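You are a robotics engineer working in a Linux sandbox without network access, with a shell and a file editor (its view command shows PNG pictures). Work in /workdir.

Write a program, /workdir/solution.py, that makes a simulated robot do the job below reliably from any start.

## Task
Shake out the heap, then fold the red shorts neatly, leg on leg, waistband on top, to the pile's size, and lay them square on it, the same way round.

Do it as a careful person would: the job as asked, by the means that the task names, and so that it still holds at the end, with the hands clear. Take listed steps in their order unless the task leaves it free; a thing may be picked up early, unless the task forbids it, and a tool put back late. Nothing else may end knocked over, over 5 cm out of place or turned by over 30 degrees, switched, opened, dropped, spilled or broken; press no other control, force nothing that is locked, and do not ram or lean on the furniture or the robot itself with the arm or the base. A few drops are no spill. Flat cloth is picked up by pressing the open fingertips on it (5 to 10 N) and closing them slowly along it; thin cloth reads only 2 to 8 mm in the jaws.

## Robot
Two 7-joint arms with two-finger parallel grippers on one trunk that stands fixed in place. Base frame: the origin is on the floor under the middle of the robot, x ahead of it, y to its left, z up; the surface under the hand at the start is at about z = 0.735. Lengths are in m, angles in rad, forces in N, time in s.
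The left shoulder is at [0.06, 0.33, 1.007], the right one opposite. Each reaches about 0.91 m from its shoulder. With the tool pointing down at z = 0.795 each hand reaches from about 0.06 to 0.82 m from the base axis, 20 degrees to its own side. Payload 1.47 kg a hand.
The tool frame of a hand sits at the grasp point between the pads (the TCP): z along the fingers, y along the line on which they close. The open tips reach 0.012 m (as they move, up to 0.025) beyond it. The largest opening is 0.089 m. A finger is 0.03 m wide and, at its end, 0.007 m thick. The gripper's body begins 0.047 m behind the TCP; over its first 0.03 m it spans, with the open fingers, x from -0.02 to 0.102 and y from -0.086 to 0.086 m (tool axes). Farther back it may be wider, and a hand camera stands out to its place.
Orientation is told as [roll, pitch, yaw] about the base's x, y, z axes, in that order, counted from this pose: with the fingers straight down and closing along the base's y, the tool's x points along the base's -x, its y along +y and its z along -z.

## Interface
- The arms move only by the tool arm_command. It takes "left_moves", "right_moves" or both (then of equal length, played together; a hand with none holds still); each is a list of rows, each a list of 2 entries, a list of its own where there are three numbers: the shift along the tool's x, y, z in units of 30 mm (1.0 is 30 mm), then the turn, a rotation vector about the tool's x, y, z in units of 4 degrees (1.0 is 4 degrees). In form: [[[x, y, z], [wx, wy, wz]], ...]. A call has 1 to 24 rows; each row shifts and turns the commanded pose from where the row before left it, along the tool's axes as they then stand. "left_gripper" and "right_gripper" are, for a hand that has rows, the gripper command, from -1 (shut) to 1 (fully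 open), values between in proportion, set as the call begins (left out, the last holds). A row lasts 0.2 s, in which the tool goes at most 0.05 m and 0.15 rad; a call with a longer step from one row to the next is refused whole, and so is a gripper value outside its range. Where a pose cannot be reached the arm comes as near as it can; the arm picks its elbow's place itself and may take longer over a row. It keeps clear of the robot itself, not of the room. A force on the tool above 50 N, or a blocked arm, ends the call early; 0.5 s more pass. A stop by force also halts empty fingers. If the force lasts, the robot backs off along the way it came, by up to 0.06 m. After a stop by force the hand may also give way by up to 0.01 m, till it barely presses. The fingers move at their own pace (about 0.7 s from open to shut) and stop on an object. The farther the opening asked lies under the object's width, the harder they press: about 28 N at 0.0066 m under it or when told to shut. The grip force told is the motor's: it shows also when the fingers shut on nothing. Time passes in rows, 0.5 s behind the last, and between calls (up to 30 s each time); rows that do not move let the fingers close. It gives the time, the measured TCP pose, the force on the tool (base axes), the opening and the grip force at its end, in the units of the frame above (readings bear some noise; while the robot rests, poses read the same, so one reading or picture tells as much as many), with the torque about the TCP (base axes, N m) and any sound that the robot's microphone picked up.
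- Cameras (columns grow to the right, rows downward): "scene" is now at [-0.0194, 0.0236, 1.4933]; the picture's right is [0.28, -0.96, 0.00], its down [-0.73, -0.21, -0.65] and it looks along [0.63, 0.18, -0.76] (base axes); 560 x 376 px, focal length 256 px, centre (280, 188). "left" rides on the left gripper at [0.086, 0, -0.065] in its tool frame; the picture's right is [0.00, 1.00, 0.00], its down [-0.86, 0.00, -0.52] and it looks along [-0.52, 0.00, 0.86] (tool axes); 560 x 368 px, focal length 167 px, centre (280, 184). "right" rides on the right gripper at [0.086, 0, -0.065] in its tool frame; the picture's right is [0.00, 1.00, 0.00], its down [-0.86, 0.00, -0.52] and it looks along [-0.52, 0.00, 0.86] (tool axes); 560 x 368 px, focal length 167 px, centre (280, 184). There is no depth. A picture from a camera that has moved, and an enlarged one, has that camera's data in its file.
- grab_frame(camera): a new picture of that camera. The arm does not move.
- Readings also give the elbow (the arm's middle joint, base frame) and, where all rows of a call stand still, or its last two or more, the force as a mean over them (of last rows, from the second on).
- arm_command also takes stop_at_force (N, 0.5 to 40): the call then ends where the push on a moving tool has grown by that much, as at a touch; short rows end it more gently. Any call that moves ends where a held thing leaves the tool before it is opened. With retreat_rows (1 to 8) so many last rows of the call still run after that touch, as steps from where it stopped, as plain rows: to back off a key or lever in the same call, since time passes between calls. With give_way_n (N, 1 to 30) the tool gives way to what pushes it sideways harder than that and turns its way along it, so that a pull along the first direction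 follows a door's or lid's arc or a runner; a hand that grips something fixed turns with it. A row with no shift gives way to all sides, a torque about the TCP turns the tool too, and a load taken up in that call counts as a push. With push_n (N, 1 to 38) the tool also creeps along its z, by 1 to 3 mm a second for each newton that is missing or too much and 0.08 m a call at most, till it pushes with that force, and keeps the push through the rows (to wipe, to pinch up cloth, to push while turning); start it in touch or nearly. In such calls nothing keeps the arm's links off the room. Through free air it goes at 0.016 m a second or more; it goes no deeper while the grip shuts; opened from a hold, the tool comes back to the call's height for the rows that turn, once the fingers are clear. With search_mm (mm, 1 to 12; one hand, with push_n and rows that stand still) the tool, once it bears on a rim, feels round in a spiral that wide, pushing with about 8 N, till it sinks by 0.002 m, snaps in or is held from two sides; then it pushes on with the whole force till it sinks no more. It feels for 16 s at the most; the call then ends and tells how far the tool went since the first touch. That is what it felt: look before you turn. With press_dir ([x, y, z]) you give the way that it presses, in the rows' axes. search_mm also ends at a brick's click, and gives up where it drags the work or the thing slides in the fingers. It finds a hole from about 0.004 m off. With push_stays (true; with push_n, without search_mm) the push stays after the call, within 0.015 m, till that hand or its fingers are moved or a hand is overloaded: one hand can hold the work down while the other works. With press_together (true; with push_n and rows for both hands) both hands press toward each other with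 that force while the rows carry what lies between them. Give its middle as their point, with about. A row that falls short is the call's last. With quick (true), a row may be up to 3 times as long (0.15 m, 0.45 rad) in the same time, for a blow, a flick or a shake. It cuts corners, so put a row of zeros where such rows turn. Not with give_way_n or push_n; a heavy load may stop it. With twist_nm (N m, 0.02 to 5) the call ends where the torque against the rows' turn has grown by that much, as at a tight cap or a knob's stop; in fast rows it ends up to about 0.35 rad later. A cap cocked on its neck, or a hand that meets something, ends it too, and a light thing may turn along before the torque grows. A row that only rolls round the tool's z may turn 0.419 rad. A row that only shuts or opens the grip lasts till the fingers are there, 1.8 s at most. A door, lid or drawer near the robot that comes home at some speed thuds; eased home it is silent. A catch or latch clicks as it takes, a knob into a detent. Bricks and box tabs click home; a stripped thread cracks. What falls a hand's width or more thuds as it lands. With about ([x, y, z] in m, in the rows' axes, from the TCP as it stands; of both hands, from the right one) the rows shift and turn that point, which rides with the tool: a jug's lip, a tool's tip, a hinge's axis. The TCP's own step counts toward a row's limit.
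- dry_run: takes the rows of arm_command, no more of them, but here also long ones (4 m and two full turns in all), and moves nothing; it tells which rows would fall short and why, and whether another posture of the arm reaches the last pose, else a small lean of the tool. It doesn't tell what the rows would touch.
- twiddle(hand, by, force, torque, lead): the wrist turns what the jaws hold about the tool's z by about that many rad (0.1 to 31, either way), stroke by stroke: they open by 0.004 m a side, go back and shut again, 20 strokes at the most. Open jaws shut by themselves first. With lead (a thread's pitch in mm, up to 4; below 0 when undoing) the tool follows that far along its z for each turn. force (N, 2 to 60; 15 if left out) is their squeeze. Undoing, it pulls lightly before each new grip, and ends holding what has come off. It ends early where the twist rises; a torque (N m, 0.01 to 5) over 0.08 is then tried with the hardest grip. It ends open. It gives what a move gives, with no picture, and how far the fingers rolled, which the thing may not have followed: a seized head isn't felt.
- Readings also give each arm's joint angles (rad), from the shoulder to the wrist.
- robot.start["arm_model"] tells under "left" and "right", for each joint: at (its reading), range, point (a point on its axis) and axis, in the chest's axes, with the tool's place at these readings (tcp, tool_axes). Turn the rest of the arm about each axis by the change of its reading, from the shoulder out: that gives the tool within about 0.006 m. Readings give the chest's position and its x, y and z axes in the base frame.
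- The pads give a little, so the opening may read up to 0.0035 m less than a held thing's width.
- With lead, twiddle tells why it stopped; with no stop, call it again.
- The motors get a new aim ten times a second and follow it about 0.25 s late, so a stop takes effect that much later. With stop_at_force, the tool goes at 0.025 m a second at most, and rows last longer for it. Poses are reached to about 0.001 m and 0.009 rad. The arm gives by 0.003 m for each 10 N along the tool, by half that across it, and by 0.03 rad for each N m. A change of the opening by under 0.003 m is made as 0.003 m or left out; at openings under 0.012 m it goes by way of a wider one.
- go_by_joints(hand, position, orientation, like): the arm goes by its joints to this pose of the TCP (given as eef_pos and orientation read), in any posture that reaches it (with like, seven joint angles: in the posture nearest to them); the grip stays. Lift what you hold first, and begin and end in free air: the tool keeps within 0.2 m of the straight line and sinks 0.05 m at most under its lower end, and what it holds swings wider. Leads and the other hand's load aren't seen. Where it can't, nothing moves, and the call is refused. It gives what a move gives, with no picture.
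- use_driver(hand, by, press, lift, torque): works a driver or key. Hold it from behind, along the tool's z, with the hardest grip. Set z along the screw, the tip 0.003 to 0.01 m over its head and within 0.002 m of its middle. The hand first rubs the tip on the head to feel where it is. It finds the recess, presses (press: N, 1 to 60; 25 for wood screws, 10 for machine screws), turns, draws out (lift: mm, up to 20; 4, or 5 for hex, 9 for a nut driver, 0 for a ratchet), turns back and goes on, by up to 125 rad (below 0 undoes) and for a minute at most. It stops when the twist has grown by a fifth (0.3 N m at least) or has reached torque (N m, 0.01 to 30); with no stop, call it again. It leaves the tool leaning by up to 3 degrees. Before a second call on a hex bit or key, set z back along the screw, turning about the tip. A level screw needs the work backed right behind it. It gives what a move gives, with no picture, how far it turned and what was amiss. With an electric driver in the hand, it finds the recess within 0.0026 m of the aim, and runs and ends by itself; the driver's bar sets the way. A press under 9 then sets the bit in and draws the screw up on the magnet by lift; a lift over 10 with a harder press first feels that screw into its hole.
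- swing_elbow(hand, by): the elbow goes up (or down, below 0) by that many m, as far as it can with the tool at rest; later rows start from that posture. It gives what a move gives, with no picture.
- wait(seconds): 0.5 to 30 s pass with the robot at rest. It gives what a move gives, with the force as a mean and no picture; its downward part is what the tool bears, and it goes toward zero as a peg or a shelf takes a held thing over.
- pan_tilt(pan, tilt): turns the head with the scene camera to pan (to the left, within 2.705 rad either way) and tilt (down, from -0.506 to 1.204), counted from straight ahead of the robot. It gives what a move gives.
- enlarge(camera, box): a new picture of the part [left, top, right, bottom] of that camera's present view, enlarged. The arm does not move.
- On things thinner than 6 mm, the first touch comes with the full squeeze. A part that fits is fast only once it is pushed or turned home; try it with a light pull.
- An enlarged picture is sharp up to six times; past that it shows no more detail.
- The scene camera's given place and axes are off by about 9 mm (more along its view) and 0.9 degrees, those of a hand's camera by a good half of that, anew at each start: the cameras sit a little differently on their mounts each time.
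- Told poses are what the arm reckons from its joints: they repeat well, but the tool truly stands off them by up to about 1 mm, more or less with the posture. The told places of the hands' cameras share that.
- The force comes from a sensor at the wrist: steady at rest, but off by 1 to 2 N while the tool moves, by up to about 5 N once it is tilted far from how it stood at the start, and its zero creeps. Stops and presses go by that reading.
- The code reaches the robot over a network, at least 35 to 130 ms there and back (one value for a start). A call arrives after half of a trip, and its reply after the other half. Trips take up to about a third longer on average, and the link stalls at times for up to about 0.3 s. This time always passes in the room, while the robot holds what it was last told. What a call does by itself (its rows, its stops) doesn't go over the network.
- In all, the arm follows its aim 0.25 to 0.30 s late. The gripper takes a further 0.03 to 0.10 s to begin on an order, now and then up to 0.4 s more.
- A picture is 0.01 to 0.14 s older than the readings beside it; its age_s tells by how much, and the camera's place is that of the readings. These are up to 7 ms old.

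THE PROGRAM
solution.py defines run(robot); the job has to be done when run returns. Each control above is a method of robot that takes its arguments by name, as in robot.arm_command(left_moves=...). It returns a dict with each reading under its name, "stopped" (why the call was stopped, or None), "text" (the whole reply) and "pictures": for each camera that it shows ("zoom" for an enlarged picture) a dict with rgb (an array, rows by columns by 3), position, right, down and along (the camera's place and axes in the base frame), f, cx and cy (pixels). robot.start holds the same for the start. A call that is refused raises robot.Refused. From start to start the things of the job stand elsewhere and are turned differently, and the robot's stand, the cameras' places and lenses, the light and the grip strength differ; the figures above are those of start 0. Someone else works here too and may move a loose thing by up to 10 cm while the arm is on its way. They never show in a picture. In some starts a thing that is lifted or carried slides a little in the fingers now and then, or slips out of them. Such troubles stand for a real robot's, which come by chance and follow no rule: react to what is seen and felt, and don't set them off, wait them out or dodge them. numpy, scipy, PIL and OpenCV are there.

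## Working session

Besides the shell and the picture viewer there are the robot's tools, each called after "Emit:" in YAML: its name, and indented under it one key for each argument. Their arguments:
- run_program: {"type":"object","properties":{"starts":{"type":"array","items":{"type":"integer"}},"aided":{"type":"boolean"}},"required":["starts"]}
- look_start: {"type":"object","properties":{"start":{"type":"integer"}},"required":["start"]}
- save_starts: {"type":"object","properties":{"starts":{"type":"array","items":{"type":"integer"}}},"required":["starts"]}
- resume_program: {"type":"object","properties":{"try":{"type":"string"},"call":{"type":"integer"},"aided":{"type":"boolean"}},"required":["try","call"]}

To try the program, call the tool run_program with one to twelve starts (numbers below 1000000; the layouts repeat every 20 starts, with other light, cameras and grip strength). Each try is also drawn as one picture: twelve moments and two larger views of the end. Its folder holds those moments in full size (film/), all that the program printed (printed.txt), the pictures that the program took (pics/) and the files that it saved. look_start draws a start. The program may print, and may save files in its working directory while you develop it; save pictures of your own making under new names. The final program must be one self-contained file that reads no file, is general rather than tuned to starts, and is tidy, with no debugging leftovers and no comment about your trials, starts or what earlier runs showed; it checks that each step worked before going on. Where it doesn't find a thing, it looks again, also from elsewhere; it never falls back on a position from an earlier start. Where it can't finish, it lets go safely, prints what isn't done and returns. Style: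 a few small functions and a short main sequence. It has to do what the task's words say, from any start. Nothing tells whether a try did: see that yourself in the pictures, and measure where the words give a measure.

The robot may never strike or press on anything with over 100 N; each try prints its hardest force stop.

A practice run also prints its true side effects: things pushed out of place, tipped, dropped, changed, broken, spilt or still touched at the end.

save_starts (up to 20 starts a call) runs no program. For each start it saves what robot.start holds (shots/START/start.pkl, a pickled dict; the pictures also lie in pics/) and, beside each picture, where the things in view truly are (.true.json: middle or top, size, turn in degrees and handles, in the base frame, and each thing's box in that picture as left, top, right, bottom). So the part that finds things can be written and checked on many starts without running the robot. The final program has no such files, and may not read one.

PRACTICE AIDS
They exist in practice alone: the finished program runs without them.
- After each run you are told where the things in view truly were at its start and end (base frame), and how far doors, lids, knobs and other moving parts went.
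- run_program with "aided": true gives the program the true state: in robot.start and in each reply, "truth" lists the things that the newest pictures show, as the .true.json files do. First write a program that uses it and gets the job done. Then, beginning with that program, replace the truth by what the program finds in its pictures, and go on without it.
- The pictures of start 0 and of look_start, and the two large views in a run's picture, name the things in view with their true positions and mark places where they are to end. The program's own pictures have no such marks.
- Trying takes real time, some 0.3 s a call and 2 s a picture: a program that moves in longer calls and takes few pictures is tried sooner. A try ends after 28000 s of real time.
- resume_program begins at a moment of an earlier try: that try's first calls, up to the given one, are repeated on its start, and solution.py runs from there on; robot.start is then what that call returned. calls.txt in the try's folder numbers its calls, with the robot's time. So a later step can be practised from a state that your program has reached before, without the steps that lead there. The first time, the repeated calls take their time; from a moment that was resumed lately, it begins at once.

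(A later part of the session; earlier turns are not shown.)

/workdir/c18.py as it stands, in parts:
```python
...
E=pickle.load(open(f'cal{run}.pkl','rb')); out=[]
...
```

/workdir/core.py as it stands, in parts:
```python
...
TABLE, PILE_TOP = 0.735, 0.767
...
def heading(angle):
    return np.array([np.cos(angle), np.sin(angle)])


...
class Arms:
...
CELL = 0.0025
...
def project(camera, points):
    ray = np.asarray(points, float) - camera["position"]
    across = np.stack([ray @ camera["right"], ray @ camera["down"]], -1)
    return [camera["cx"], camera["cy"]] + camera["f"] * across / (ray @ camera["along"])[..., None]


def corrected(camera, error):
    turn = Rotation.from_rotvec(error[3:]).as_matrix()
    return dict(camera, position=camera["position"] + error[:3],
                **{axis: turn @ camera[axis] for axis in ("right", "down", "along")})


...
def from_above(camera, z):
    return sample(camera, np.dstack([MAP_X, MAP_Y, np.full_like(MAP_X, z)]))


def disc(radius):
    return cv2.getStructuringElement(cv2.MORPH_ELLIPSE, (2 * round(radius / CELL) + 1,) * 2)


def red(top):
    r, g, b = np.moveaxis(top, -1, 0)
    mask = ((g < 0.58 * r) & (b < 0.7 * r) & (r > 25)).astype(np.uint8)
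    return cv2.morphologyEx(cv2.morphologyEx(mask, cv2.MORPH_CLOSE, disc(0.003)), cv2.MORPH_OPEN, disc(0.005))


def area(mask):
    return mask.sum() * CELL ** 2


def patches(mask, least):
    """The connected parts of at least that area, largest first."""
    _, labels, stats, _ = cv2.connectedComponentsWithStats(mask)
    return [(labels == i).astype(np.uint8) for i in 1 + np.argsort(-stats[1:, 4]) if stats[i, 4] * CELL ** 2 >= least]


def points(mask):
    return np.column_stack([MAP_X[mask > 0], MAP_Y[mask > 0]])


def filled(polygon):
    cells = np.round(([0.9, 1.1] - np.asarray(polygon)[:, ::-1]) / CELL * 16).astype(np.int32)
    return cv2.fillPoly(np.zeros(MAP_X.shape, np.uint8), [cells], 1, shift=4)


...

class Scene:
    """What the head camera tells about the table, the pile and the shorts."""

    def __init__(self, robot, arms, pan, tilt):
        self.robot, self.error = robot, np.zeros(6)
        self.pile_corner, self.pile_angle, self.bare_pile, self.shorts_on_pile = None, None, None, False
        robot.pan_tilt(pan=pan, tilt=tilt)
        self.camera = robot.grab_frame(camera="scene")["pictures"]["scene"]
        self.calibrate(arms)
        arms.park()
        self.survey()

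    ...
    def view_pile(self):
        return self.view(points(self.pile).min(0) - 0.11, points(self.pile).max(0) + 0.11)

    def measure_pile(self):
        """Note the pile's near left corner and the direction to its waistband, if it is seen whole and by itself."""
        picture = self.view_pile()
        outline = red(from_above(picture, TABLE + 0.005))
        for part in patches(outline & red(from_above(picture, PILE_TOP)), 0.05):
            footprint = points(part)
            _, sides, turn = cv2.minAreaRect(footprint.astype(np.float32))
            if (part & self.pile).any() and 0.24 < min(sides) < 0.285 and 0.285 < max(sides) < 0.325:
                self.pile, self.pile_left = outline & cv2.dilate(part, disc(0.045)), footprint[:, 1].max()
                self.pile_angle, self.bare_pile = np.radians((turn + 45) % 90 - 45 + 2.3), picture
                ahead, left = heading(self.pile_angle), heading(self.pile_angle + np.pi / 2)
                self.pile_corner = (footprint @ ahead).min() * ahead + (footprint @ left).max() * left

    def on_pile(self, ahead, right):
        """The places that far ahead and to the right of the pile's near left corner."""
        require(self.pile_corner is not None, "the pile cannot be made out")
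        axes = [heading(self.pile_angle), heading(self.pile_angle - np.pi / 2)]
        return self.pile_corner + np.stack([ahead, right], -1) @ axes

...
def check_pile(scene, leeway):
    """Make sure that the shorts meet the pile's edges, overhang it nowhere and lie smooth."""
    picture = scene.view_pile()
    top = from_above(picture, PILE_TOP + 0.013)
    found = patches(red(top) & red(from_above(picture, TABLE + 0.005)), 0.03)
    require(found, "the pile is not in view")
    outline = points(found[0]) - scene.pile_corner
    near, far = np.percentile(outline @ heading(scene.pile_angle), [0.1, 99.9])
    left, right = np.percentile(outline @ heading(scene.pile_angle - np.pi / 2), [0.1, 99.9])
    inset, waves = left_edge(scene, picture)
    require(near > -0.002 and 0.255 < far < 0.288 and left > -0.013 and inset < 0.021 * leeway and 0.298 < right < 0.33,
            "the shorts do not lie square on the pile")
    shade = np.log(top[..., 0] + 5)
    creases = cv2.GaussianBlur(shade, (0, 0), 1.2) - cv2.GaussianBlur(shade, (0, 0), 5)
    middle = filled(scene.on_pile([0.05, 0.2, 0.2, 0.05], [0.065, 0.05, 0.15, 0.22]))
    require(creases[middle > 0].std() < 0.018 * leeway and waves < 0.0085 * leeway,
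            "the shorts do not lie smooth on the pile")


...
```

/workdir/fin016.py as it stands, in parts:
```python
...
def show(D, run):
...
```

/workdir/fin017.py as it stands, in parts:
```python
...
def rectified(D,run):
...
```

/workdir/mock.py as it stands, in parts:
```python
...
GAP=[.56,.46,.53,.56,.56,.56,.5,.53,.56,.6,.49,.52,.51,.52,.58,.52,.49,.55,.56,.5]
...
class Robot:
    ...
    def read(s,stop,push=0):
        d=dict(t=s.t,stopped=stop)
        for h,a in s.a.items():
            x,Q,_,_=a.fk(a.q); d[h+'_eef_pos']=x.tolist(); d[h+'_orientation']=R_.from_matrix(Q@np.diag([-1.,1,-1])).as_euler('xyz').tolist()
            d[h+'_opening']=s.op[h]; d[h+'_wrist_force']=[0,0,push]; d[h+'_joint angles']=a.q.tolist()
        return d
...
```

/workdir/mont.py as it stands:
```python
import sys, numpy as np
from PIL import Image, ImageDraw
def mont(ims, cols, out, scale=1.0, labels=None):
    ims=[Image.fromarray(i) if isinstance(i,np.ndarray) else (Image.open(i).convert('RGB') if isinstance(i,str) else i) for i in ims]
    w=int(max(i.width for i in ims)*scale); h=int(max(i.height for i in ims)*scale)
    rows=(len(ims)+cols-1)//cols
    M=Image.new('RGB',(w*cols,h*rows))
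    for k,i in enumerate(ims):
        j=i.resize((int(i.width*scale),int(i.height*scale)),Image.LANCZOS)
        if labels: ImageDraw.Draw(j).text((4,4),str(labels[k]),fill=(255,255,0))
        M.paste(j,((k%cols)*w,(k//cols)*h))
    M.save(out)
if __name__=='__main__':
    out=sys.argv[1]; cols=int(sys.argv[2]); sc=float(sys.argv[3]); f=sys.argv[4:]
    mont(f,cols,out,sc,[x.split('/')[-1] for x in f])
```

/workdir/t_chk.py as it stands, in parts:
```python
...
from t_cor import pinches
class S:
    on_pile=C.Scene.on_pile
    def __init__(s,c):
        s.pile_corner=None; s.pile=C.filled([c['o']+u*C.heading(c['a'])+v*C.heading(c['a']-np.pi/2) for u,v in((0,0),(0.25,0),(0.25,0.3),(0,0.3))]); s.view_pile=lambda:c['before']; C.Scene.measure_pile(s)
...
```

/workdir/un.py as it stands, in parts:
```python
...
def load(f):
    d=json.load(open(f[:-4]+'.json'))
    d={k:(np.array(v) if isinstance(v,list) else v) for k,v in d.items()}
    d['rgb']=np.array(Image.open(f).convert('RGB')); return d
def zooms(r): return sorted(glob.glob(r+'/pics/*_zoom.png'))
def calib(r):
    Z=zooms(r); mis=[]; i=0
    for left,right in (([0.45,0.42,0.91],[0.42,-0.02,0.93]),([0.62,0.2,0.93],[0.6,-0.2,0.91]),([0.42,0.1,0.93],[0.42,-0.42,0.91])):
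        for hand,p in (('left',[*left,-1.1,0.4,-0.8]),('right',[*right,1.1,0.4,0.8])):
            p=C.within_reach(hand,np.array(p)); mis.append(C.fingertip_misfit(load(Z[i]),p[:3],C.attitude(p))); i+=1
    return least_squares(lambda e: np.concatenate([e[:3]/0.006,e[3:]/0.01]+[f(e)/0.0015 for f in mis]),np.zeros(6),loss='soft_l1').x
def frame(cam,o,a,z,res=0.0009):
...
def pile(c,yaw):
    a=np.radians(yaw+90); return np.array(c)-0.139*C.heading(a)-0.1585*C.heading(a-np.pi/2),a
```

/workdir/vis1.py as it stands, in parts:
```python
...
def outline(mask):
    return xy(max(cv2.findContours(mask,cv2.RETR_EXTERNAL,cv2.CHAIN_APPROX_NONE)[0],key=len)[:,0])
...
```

View /workdir/view/b.png

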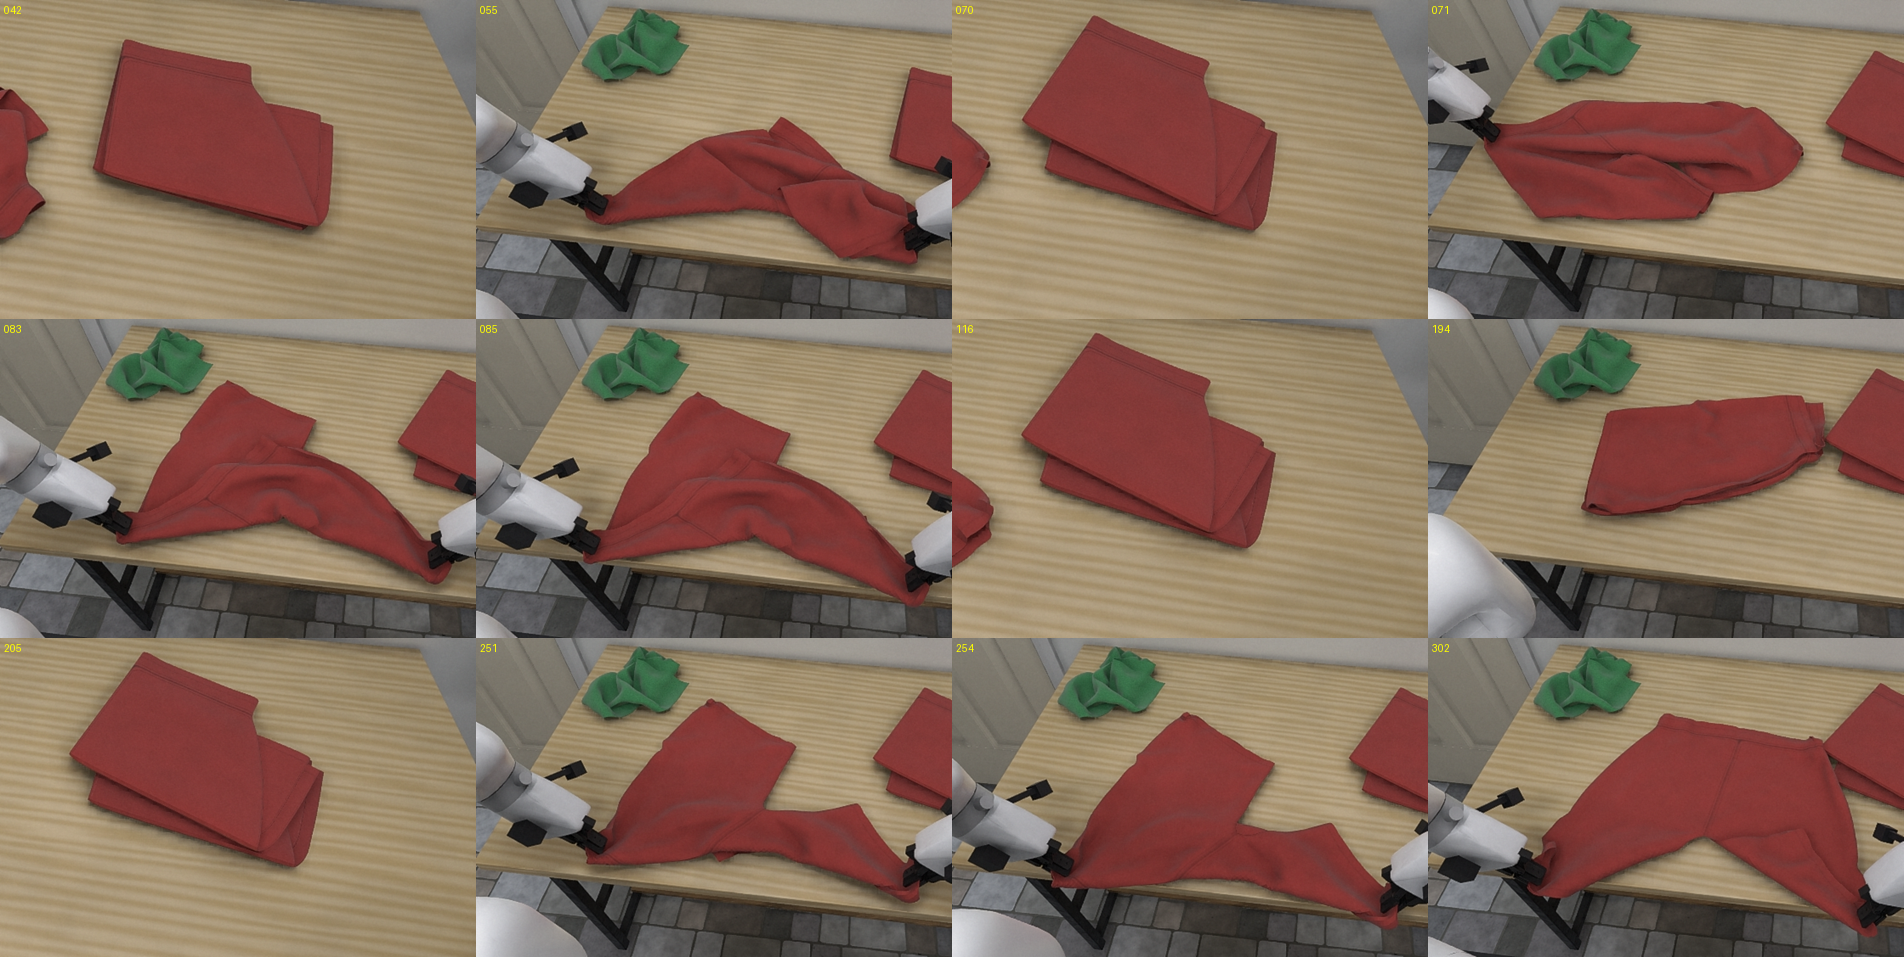

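View /workdir/view/a.png

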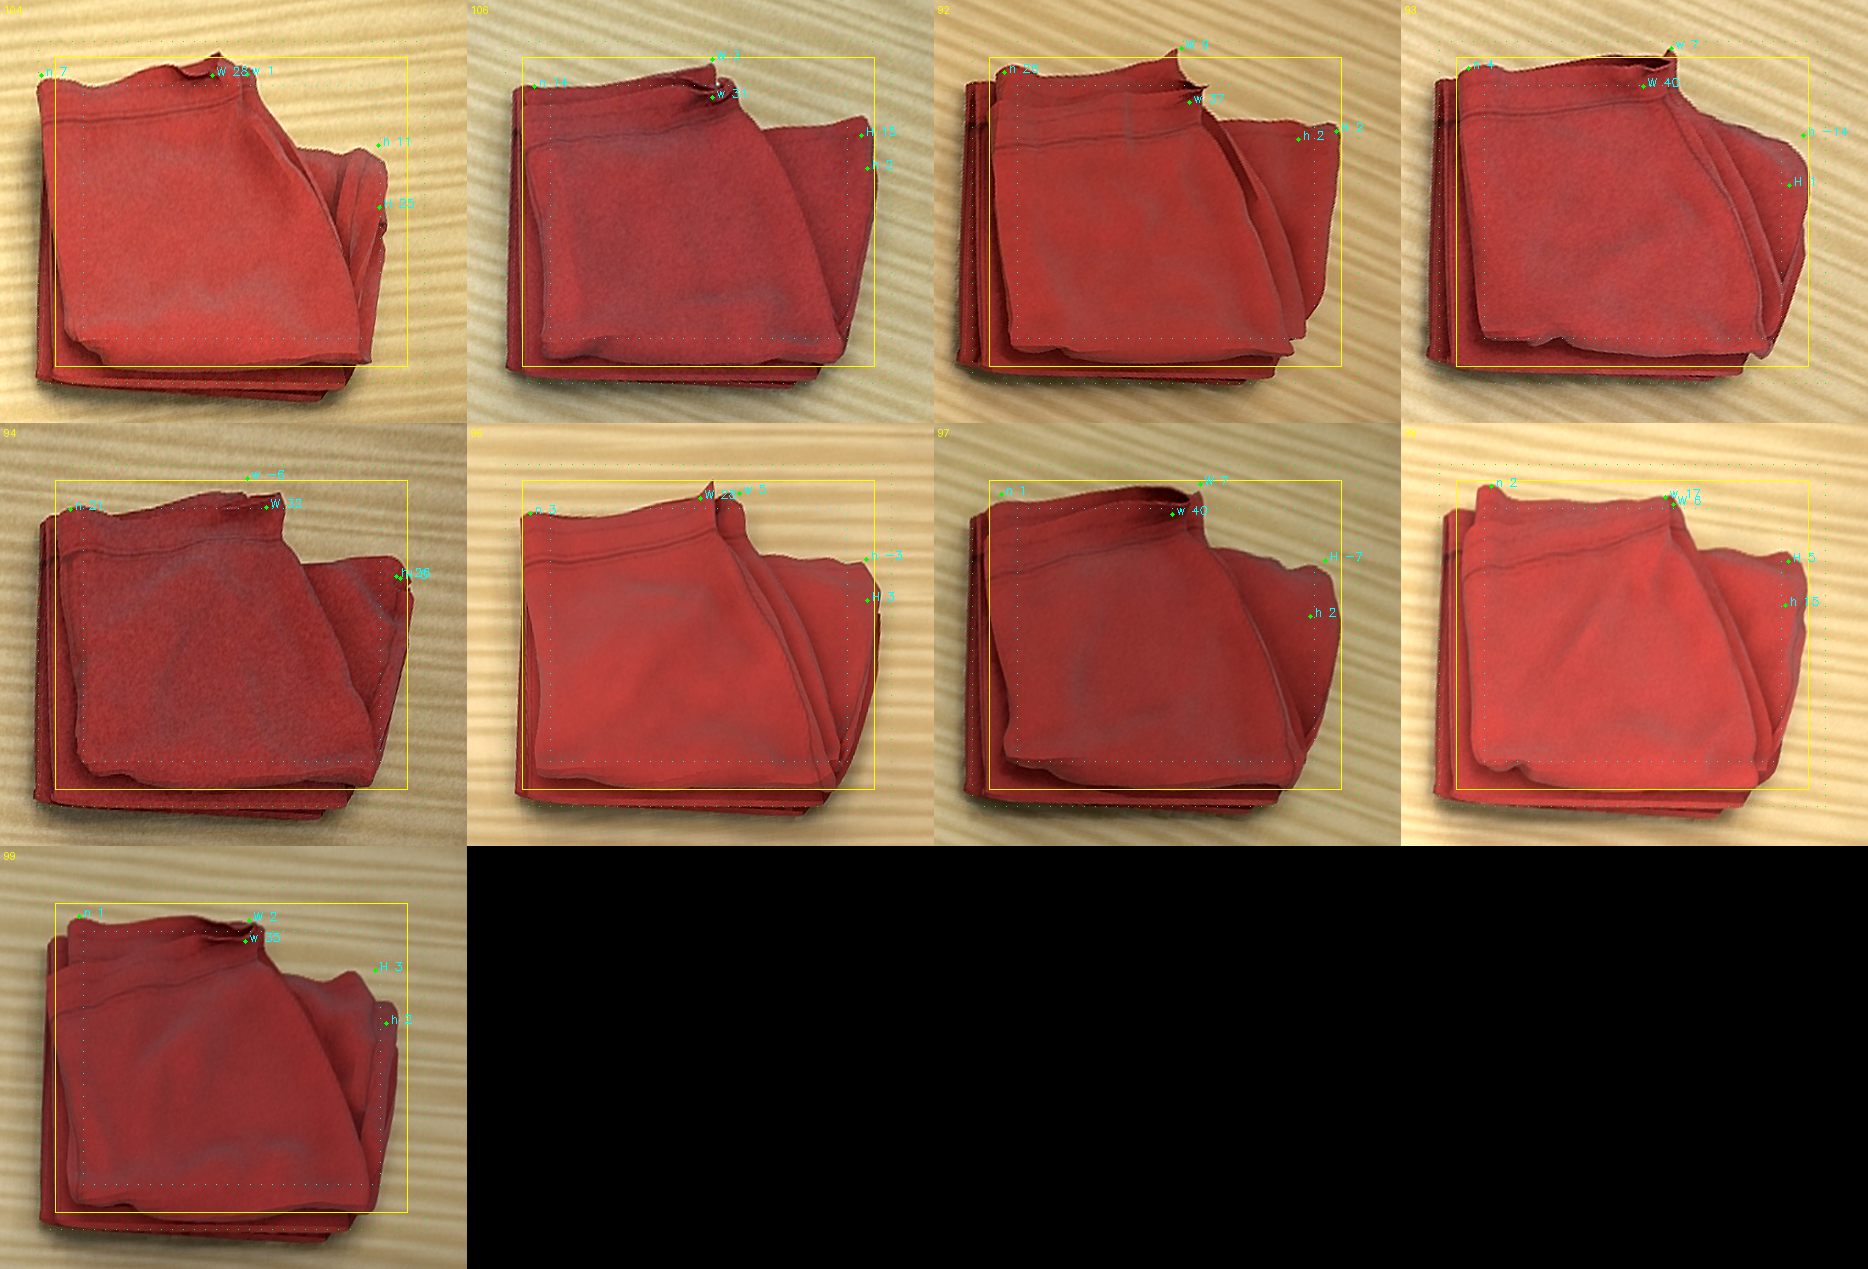

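```bash
cd /workdir && for f in runs/01[2-5]_*/log.txt; do grep -o "t=[0-9.]* w=[0-9]*" $f | tail -1 | sed "s|^|$f |"; done | awk 'NR%4==0' | head -12
python3 - <<'E'
s=open('core_019.py').read()
def rep(a,b):
    global s
    assert s.count(a)==1,a; s=s.replace(a,b)
rep('''class Scene:
    """What the head''','''def slid_top(before, now, corner_before):
    """The new place of a pile's corner and its turn, if the pile's top piece has slid and so changed its outline."""
    gain, fits = np.where(now, 1.0 - before, -1.0).astype(np.float32), []
    pivot = ([0.9, 1.1] - corner_before[::-1]) / CELL
    reach = round(0.2 / CELL)
    padded = cv2.copyMakeBorder(gain, *[reach] * 4, cv2.BORDER_CONSTANT, value=-1)
    for degrees in range(-30, 31):
        turned = cv2.warpAffine(before, cv2.getRotationMatrix2D(pivot.tolist(), degrees, 1), before.shape[::-1])
        x, y, width, height = cv2.boundingRect(turned)
        scores = cv2.matchTemplate(padded[y:y + height + 2 * reach, x:x + width + 2 * reach],
                                   turned[y:y + height, x:x + width].astype(np.float32), cv2.TM_CCORR)
        fits.append((scores.max(), degrees, *np.unravel_index(scores.argmax(), scores.shape)))
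    score, degrees, *cells = max(fits)
    if ((now != before).sum() - score) * CELL ** 2 > 0.003:
        return None
    return corner_before - CELL * (np.array(cells) - reach), np.radians(degrees)


class Scene:
    """What the head''')
rep('''        self.robot, self.error = robot, np.zeros(6)
''','''        self.robot, self.error, self.tidy_pile = robot, np.zeros(6), None
''')
rep('''        """Note the pile's near left corner and the direction to its waistband, if it is seen whole and by itself."""
''','''        """Note the near left corner of the pile's top and the direction to its waistband, if it is seen by itself."""
''')
rep('''            if (part & self.pile).any() and 0.24 < min(sides) < 0.285 and 0.285 < max(sides) < 0.325:
                self.pile, self.pile_left = outline & cv2.dilate(part, disc(0.045)), footprint[:, 1].max()
                self.pile_angle, self.bare_pile = np.radians((turn + 45) % 90 - 45 + 2.3), picture
                ahead, left = heading(self.pile_angle), heading(self.pile_angle + np.pi / 2)
                self.pile_corner = (footprint @ ahead).min() * ahead + (footprint @ left).max() * left
''','''            if not (part & self.pile).any():
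                continue
            if 0.24 < min(sides) < 0.285 and 0.285 < max(sides) < 0.325:
                self.pile_angle = np.radians((turn + 45) % 90 - 45 + 2.3)
                ahead, left = heading(self.pile_angle), heading(self.pile_angle + np.pi / 2)
                self.pile_corner = (footprint @ ahead).min() * ahead + (footprint @ left).max() * left
                self.tidy_pile = part, self.pile_corner, self.pile_angle
            else:
                slid = self.tidy_pile and max(sides) < 0.42 and slid_top(self.tidy_pile[0], part, self.tidy_pile[1])
                if not slid:
                    continue
                self.pile_corner, self.pile_angle = slid[0], self.tidy_pile[2] + slid[1]
            self.pile, self.pile_left = outline & cv2.dilate(part, disc(0.045)), footprint[:, 1].max()
            self.bare_pile = picture
''')
rep('''    top = from_above(picture, PILE_TOP + 0.013)
    found = patches(red(top) & red(from_above(picture, TABLE + 0.005)), 0.03)
''','''    top, beside = from_above(picture, PILE_TOP + 0.013), 1 - filled(scene.on_pile([0, 0.27, 0.27, 0], [0, 0, 0.32, 0.32]))
    after, before = (red(from_above(view, PILE_TOP + 0.013)) & red(from_above(view, TABLE + 0.005))
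                     for view in (picture, scene.bare_pile))
    lower_piece = cv2.dilate(cv2.erode(before & beside, disc(0.005)), disc(0.03)) & beside
    found = patches(after & ~lower_piece, 0.03)
''')
rep('''    top, beside = from_above(picture, PILE_TOP + 0.013), 1 - filled(scene.on_pile([0, 0.27, 0.27, 0], [0, 0, 0.32, 0.32]))
''','''    beside = 1 - filled(scene.on_pile([0, 0.27, 0.27, 0], [0, 0, 0.32, 0.32]))
''')
rep('''    shade = np.log(top[..., 0] + 5)
''','''    shade = np.log(from_above(picture, PILE_TOP + 0.013)[..., 0] + 5)
''')
open('core.py','w').write(s)
E
cat > t_slid.py <<'E'
import time,sys
from un import *
from mont import mont
r='runs/019_start95'; e=calib(r); L=lambda n:C.corrected(load(f'{r}/pics/{n}_zoom.png'),e)
s=C.Scene.__new__(C.Scene); s.tidy_pile=None; o,a=pile([0.621,-0.307],-99)
s.pile=C.filled([o+u*C.heading(a)+v*C.heading(a-np.pi/2) for u,v in((0,0),(0.25,0),(0.25,0.3),(0,0.3))])
ims=[];lab=[]
for n in ['019','042','070','116','130','205','216','279','290','597']:
    p=L(n); s.view_pile=lambda:p; t=time.time(); s.measure_pile()
    print(n,s.bare_pile is p,np.round(s.pile_corner,3),round(np.degrees(s.pile_angle),1),round(s.pile_left,3),round(time.time()-t,2))
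    if n in('042','070','205','597'): ims.append(frame(p,s.pile_corner+0.006*C.heading(s.pile_angle)*-1,s.pile_angle,0.765)[0]); lab.append(n)
mont(ims,4,'view/b.png',1.0,lab)
E
awk 'length>120{print FILENAME": "FNR}' core.py; timeout 100 python3 t_slid.py
```

```text
runs/012_start16/log.txt t=291.7 w=3425
runs/012_start5/log.txt t=290.4 w=3546
runs/012_start9/log.txt t=292.0 w=3633
runs/013_start12/log.txt t=274.9 w=3022
runs/013_start17/log.txt t=331.1 w=3688
runs/013_start7/log.txt t=330.8 w=3858
runs/014_start13/log.txt t=265.3 w=3031
runs/014_start4/log.txt t=275.0 w=3121
runs/014_start9/log.txt t=340.1 w=3782
runs/015_start26/log.txt t=436.0 w=4980
runs/015_start31/log.txt t=351.4 w=3956
runs/015_start37/log.txt t=429.6 w=4820
019 True [ 0.516 -0.123] -9.6 -0.128 0.08
042 True [ 0.515 -0.123] -9.5 -0.128 0.05
070 False [ 0.515 -0.123] -9.5 -0.128 0.17
116 False [ 0.515 -0.123] -9.5 -0.128 0.17
130 False [ 0.515 -0.123] -9.5 -0.128 0.18
205 False [ 0.515 -0.123] -9.5 -0.128 0.17
216 False [ 0.515 -0.123] -9.5 -0.128 0.18
279 False [ 0.515 -0.123] -9.5 -0.128 0.18
290 False [ 0.515 -0.123] -9.5 -0.128 0.17
597 False [ 0.515 -0.123] -9.5 -0.128 0.17
```

View /workdir/view/b.png

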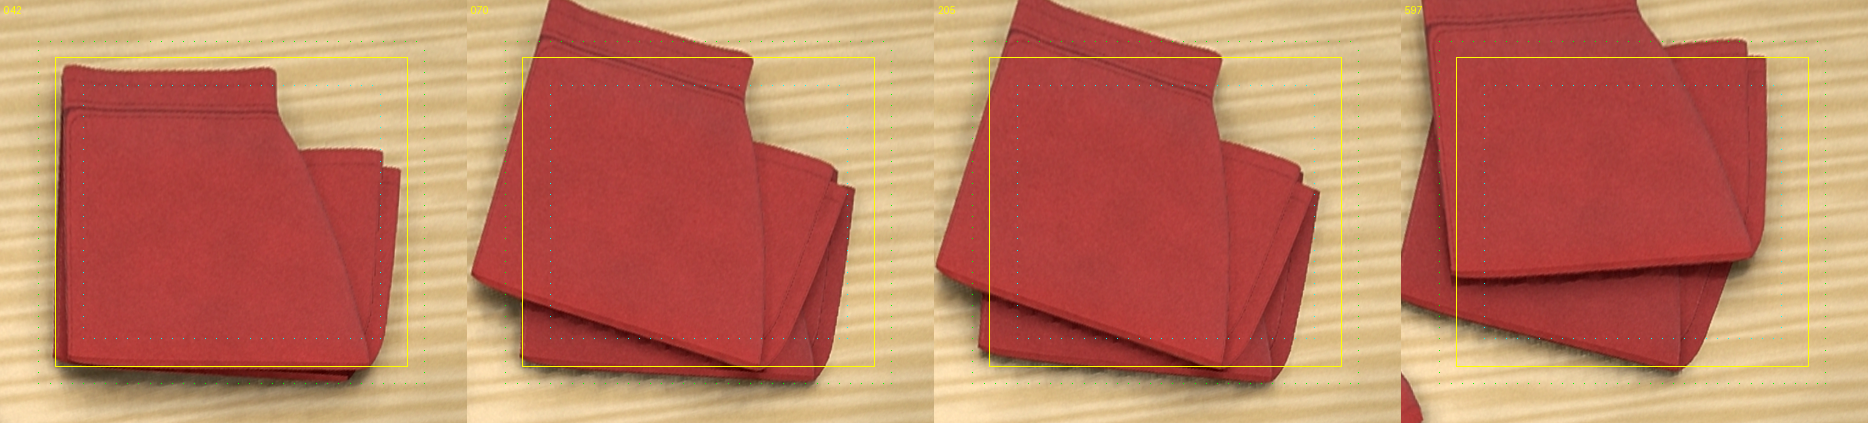

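```bash
cd /workdir && sed -i 's/    if ((now != before).sum() - score) \* CELL \*\* 2 > 0.003:/    if area(now > before) - score * CELL ** 2 > 0.003:/' core.py && grep -n "area(now > before)" core.py && timeout 100 python3 t_slid.py
cat > t_inert.py <<'E'
"""old and new measure_pile / check_pile on every pile picture of the unaided tries"""
import pickle,sys,importlib
from un import *
import core_019 as O
import fin016,fin017,fin018,fin019
calls=[]; f0=C.slid_top
def spy(*a):
    r=f0(*a); calls.append(r is not None); return r
C.slid_top=spy
n=diff=0
for run in sys.argv[1:]:
    D=importlib.import_module('fin'+run).D; E=pickle.load(open(f'cal{run}.pkl','rb'))
    for k,(c,yaw,mid,P) in D.items():
        o,a=pile(c,yaw); S=[]
        for M in(O,C):
            s=M.Scene.__new__(M.Scene); s.tidy_pile=s.pile_corner=s.pile_angle=s.bare_pile=None
            s.pile=C.filled([o+u*C.heading(a)+v*C.heading(a-np.pi/2) for u,v in((0,0),(0.25,0),(0.25,0.3),(0,0.3))]); S.append(s)
        for z in zooms(f'runs/{run}_start{k}')[6:]:
            j=json.load(open(z[:-4]+'.json')); j={q:np.array(v) for q,v in j.items()}
            px=C.project(j,[*c,0.76]); w,h=Image.open(z).size
            if not(0.25*w<px[0]<0.75*w and 0.2*h<px[1]<0.8*h): continue
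            p=C.corrected(load(z),E[k]); n+=1
            for s in S: s.view_pile=lambda:p; s.measure_pile()
            if not(np.array_equal(S[0].pile,S[1].pile) and np.array_equal(S[0].pile_corner,S[1].pile_corner) and S[0].pile_angle==S[1].pile_angle): diff+=1; print('DIFF',z)
print('pile pictures',n,'differences',diff,'fits tried',len(calls),'taken',sum(calls))
E
cat > t_inert2.py <<'E'
import pickle,numpy as np,core as C,core_019 as O
from t_chk import S
d=n=0
for c in pickle.load(open('cases2.pkl','rb'))+pickle.load(open('cases018.pkl','rb'))+pickle.load(open('cases019.pkl','rb')):
    S.tidy_pile=None; s=S(c); s.view_pile=lambda:c['after']; r=[]
    for M in(O,C):
        try: M.check_pile(s,1); r.append('ok')
        except M.Setback as e: r.append(str(e))
    n+=1
    if r[0]!=r[1]: d+=1; print(c['name'],r)
print('placements',n,'differences',d)
E
sed -i 's/^class S:/class S:\n    tidy_pile=None/' t_chk.py
(timeout 250 python3 t_inert.py 016 017 &  timeout 250 python3 t_inert.py 018 019; wait); cp view/b.png view/d.png; timeout 60 python3 c18.py 019 | cut -c1-70; timeout 100 python3 t_inert2.py
```

```text
337:    if area(now > before) - score * CELL ** 2 > 0.003:
019 True [ 0.516 -0.123] -9.6 -0.128 0.05
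042 True [ 0.515 -0.123] -9.5 -0.128 0.05
070 True [ 0.598 -0.085] -25.5 -0.1 0.21
116 True [ 0.603 -0.085] -26.5 -0.098 0.17
130 True [ 0.603 -0.085] -26.5 -0.098 0.18
205 True [ 0.603 -0.085] -26.5 -0.098 0.2
216 True [ 0.603 -0.085] -26.5 -0.098 0.26
279 True [ 0.628 -0.075] -30.5 -0.09 0.22
290 True [ 0.628 -0.075] -30.5 -0.09 0.18
597 False [ 0.628 -0.075] -30.5 -0.09 0.18
DIFF runs/018_start80/pics/162_zoom.png
DIFF runs/018_start84/pics/172_zoom.png
DIFF runs/018_start85/pics/234_zoom.png
DIFF runs/018_start85/pics/422_zoom.png
DIFF runs/018_start85/pics/565_zoom.png
DIFF runs/018_start86/pics/225_zoom.png
DIFF runs/018_start88/pics/371_zoom.png
DIFF runs/018_start89/pics/151_zoom.png
DIFF runs/018_start91/pics/153_zoom.png
DIFF runs/019_start106/pics/176_zoom.png
DIFF runs/019_start92/pics/234_zoom.png
DIFF runs/019_start93/pics/149_zoom.png
DIFF runs/019_start94/pics/279_zoom.png
DIFF runs/019_start96/pics/152_zoom.png
DIFF runs/019_start97/pics/178_zoom.png
pile pictures 163 differences 15 fits tried 23 taken 15
DIFF runs/016_start44/pics/179_zoom.png
DIFF runs/016_start50/pics/234_zoom.png
DIFF runs/016_start52/pics/153_zoom.png
DIFF runs/016_start53/pics/348_zoom.png
DIFF runs/016_start46/pics/178_zoom.png
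DIFF runs/016_start43/pics/148_zoom.png
DIFF runs/016_start41/pics/180_zoom.png
DIFF runs/016_start48/pics/206_zoom.png
DIFF runs/017_start60/pics/234_zoom.png
DIFF runs/017_start65/pics/177_zoom.png
DIFF runs/017_start69/pics/177_zoom.png
DIFF runs/017_start76/pics/262_zoom.png
DIFF runs/017_start77/pics/189_zoom.png
DIFF runs/017_start79/pics/176_zoom.png
DIFF runs/017_start62/pics/263_zoom.png
DIFF runs/017_start66/pics/174_zoom.png
DIFF runs/017_start66/pics/414_zoom.png
DIFF runs/017_start70/pics/165_zoom.png
pile pictures 192 differences 18 fits tried 26 taken 18
104:223 ok [-6.  4.] l   1 r 302 near   2 far 276 err v -6.5 u  7.0 a 
106:176 ok [6.  4.8] l   1 r 321 near   2 far 265 err v -2.5 u  3.6 a 
92:234 ok [10.   2.4] l   2 r 320 near   2 far 274 err v -4.7 u  4.1 a
93:149 ok [10.   1.4] l   2 r 320 near   2 far 276 err v -3.8 u  6.5 a
94:148 square [22.   2.5] l   1 r 319 near   1 far 271 err v -3.3 u  2
94:279 ok [10.   5.7] l   1 r 325 near   1 far 265 err v -3.3 u  2.9 a
96:152 ok [4. 6.] l   1 r 326 near   1 far 263 err v -4.8 u  4.4 a  0.
97:178 ok [1.8 4.4] l   1 r 318 near   2 far 270 err v -4.8 u  6.9 a -
98:295 ok [10.   1.9] l   1 r 316 near   2 far 263 err v -6.3 u 10.3 a
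99:188 ok [-2.   7.7] l   1 r 312 near   1 far 266 err v -3.9 u  2.4 a
81:153 ['the shorts do not lie square on the pile', 'the shorts do not lie smooth on the pile']
placements 77 differences 1
```

View /workdir/view/d.png

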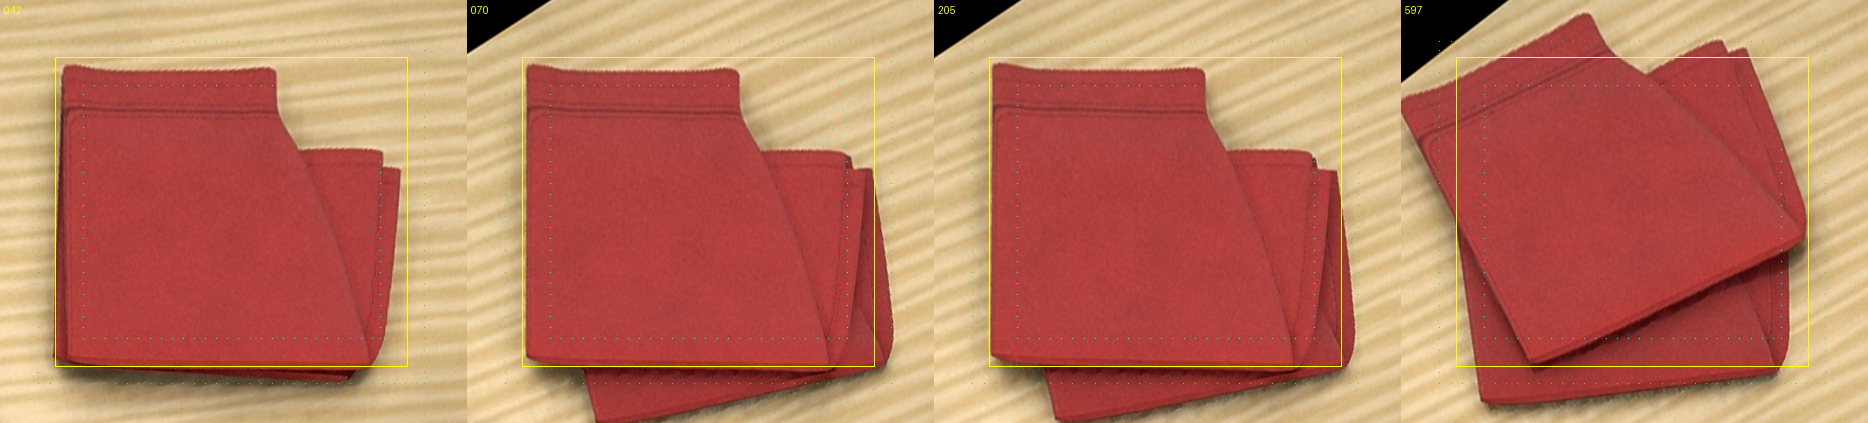

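```bash
cd /workdir && python3 - <<'E'
s=open('core_019.py').read()
def rep(a,b):
    global s
    assert s.count(a)==1,a; s=s.replace(a,b)
rep('''class Scene:
    """What the head''','''def best_fit(shape, pivot, gain):
    """The greatest sum of gain that the shape can cover, and the shift and the turn about pivot that it takes."""
    reach, fits = round(0.2 / CELL), []
    gain = cv2.copyMakeBorder(gain.astype(np.float32), *[reach] * 4, cv2.BORDER_CONSTANT, value=-1)
    for degrees in range(-30, 31):
        turn = cv2.getRotationMatrix2D((([0.9, 1.1] - pivot[::-1]) / CELL).tolist(), degrees, 1)
        turned = cv2.warpAffine(shape, turn, shape.shape[::-1])
        x, y, width, height = cv2.boundingRect(turned)
        sums = cv2.matchTemplate(gain[y:y + height + 2 * reach, x:x + width + 2 * reach],
                                 turned[y:y + height, x:x + width].astype(np.float32), cv2.TM_CCORR)
        fits.append((sums.max(), degrees, *np.unravel_index(sums.argmax(), sums.shape)))
    most, degrees, *cells = max(fits)
    return most * CELL ** 2, CELL * (reach - np.array(cells)), np.radians(degrees)


class Scene:
    """What the head''')
rep('''        self.robot, self.error = robot, np.zeros(6)
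''','''        self.robot, self.error, self.tidy_pile, self.lower_piece = robot, np.zeros(6), None, None
''')
a=s.index('''        """Note the pile's near left corner and the direction'''); b=s.index('    def on_pile(self')
s=s[:a]+'''        """Note the near left corner of the pile's top and the direction to its waistband, if it is seen by itself."""
        picture = self.view_pile()
        outline = red(from_above(picture, TABLE + 0.005))
        for part in patches(outline & red(from_above(picture, PILE_TOP)), 0.05):
            if (part & self.pile).any() and (self.fit_tidy_pile(part) or self.fit_slid_top(part)):
                self.pile, self.pile_left = outline & cv2.dilate(part, disc(0.045)), points(part)[:, 1].max()
                self.bare_pile = picture

    def fit_tidy_pile(self, part):
        footprint = points(part)
        _, sides, turn = cv2.minAreaRect(footprint.astype(np.float32))
        if not (0.24 < min(sides) < 0.285 and 0.285 < max(sides) < 0.325):
            return False
        self.pile_angle = np.radians((turn + 45) % 90 - 45 + 2.3)
        ahead, left = heading(self.pile_angle), heading(self.pile_angle + np.pi / 2)
        self.pile_corner = (footprint @ ahead).min() * ahead + (footprint @ left).max() * left
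        self.tidy_pile, self.lower_piece = (part, self.pile_corner, self.pile_angle), np.zeros_like(part)
        return True

    def fit_slid_top(self, part):
        """Follow the top piece, if its having slid on the pile accounts for all that is newly red."""
        if self.tidy_pile is None:
            return False
        shape, pivot, angle = self.tidy_pile
        covered, shift, turn = best_fit(shape, pivot, np.where(part, 1.0 - shape, -1.0))
        if covered < max(0.004, area(part > shape) - 0.003):
            return False
        self.pile_corner, self.pile_angle = pivot + shift, angle + turn
        top = filled(self.on_pile([0, 0.27, 0.27, 0], [0, 0, 0.32, 0.32]))
        self.lower_piece = cv2.dilate(part, disc(0.005)) & ~top
        return True

'''+s[b:]
rep('''red(from_above(picture, TABLE + 0.005)), 0.03)''','''red(from_above(picture, TABLE + 0.005)) & ~scene.lower_piece, 0.03)''')
open('core.py','w').write(s)
t=open('t_inert.py').read()
t=t.replace("f0=C.slid_top","f0=C.Scene.fit_slid_top").replace("calls.append(r is not None)","calls.append(r)").replace("C.slid_top=spy","C.Scene.fit_slid_top=spy")
t=t.replace("n=diff=0","n=diff=0\nAFTER={c['name'] for f in('cases','cases018','cases019') for c in pickle.load(open(f+'.pkl','rb'))}")
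t=t.replace("            j=json","            if f'{k}:{int(z[-12:-9])}' in AFTER: continue\n            j=json")
open('t_inert.py','w').write(t)
E
sed -i 's/^    tidy_pile=None/    tidy_pile=None; fit_tidy_pile=C.Scene.fit_tidy_pile; fit_slid_top=C.Scene.fit_slid_top/' t_chk.py
awk 'length>120{print FILENAME": "FNR}' core.py; timeout 100 python3 t_slid.py
(timeout 250 python3 t_inert.py 016 017 &  timeout 250 python3 t_inert.py 018 019; wait); timeout 100 python3 t_inert2.py
cat > t_mock95.py <<'E'
import mock,numpy as np,core as C
L=mock.LAY[15]; L['A']=np.radians(-26.5); L['C']=np.array([0.603,-0.085])+0.133*C.heading(L['A'])-0.161*C.heading(L['A']+np.pi/2); mock.GAP[15]-=0.03
r=mock.Robot(15,False); C.ATTEMPTS=1; C.run(r); print('done',r.t)
E
timeout 60 python3 t_mock95.py
```

```text
019 True [ 0.516 -0.123] -9.6 -0.128 0.08
042 True [ 0.515 -0.123] -9.5 -0.128 0.07
070 True [ 0.598 -0.085] -25.5 -0.1 0.28
116 True [ 0.603 -0.085] -26.5 -0.098 0.3
130 True [ 0.603 -0.085] -26.5 -0.098 0.27
205 True [ 0.603 -0.085] -26.5 -0.098 0.32
216 True [ 0.603 -0.085] -26.5 -0.098 0.3
279 True [ 0.628 -0.075] -30.5 -0.09 0.31
290 True [ 0.628 -0.075] -30.5 -0.09 0.33
597 False [ 0.628 -0.075] -30.5 -0.09 0.29
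pile pictures 136 differences 0 fits tried 0 taken 0
pile pictures 162 differences 0 fits tried 0 taken 0
placements 77 differences 0
done 237.79999999999612
```

```bash
cd /workdir && cp core.py core_020.py && (cat core.py; cat <<'E'


import time as _time
_T0, _send = _time.time(), Arms.send
def _capped(self, *a, **k):
    if _time.time() - _T0 > 2040:
        raise RuntimeError("real-time cap of this test reached")
    return _send(self, *a, **k)
Arms.send = _capped
_slid = Scene.fit_slid_top
def _told(self, part):
    ok = _slid(self, part); print("slid top:", ok, np.round(self.pile_corner, 3), round(float(np.degrees(self.pile_angle)), 1)); return ok
Scene.fit_slid_top = _told
E
) > solution.py && python3 -m py_compile solution.py
```

```text
(no output)
```

Emit:
run_program:
  starts: [95]
  aided: false

```text
start 95: the program ran to its end; ended at 271 s after 121 calls; force stops 0; side effects: none; picture: runs/020_start95/film.png
truly, at the start (base frame, m): red football shorts middle [0.529, 0.051, 0.768], its own corners (two of the hem, then the upper outer ends) [[0.58, 0.042, 0.736], [0.575, 0.159, 0.736], [0.466, 0.173, 0.739], [0.439, 0.024, 0.738]], the middle of its top edge [0.51, 0.128, 0.736], 18% lying open; folded red shorts middle [0.621, -0.307, 0.759], turned -99.0 degrees; folded red shorts middle [0.617, -0.299, 0.743], turned -102.0 degrees
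truly, at the end (base frame, m): red football shorts middle [0.614, -0.293, 0.778], its own corners (two of the hem, then the upper outer ends) [[0.641, -0.438, 0.769], [0.676, -0.461, 0.763], [0.754, -0.349, 0.768], [0.729, -0.341, 0.802]], the middle of its top edge [0.762, -0.165, 0.779], 31% lying open
```

```bash
cd /workdir && cp core_020.py solution.py
```

```text
(no output)
```

```bash
cd /workdir && cmp solution.py core_020.py && python3 -m py_compile solution.py && grep -c "_time\|open(" solution.py; tail -4 solution.py; timeout 30 python3 - <<'E'
from fin017 import *
D={95:([0.621,-0.307],-99,[0.614,-0.293],[[0.641,-0.438,0.769],[0.676,-0.461,0.763],[0.754,-0.349,0.768],[0.729,-0.341,0.802],[0.762,-0.165,0.779]])}
show(D,'020'); rectified(D,'020')
E
```

```text
0
    with contextlib.suppress(Setback, robot.Refused):
        put_down(arms, scene, HANDS)
    arms.let_go(HANDS)
    print("Not done: the shorts do not lie neatly folded on their pile.")
95 mid du   -9 dv  -13  179  285   2 |  217  302  -4 |  277  179   1 |  251  175  35 |  256   -4  12
```

View /workdir/view/a.png

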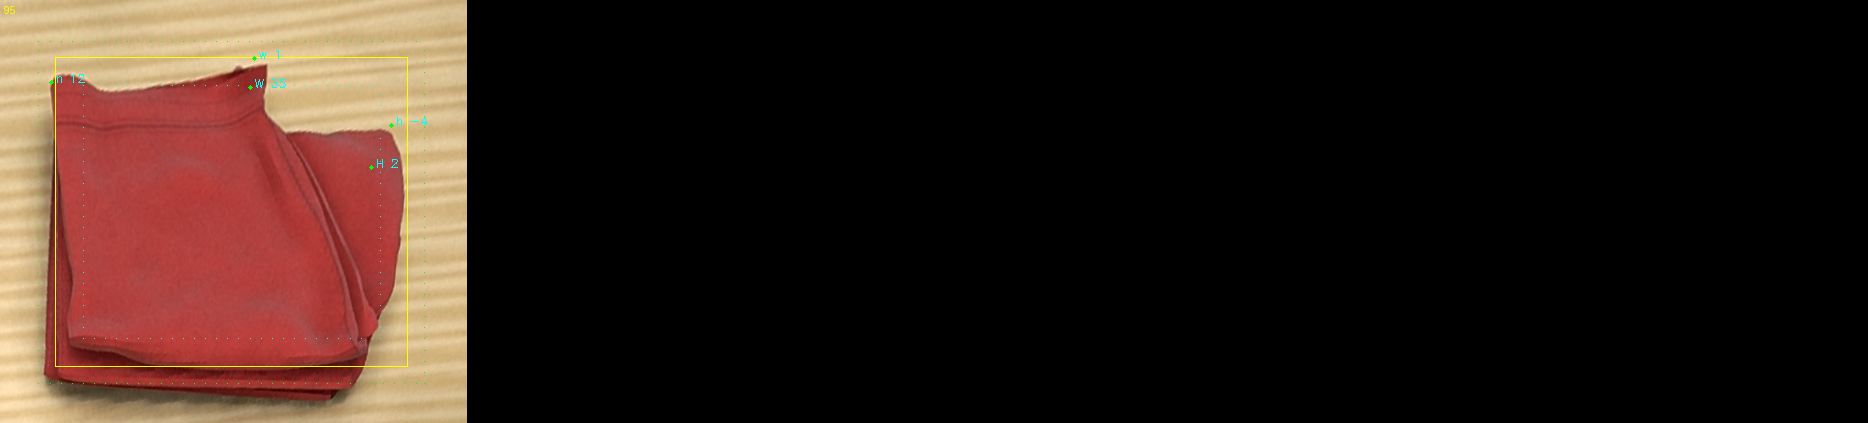

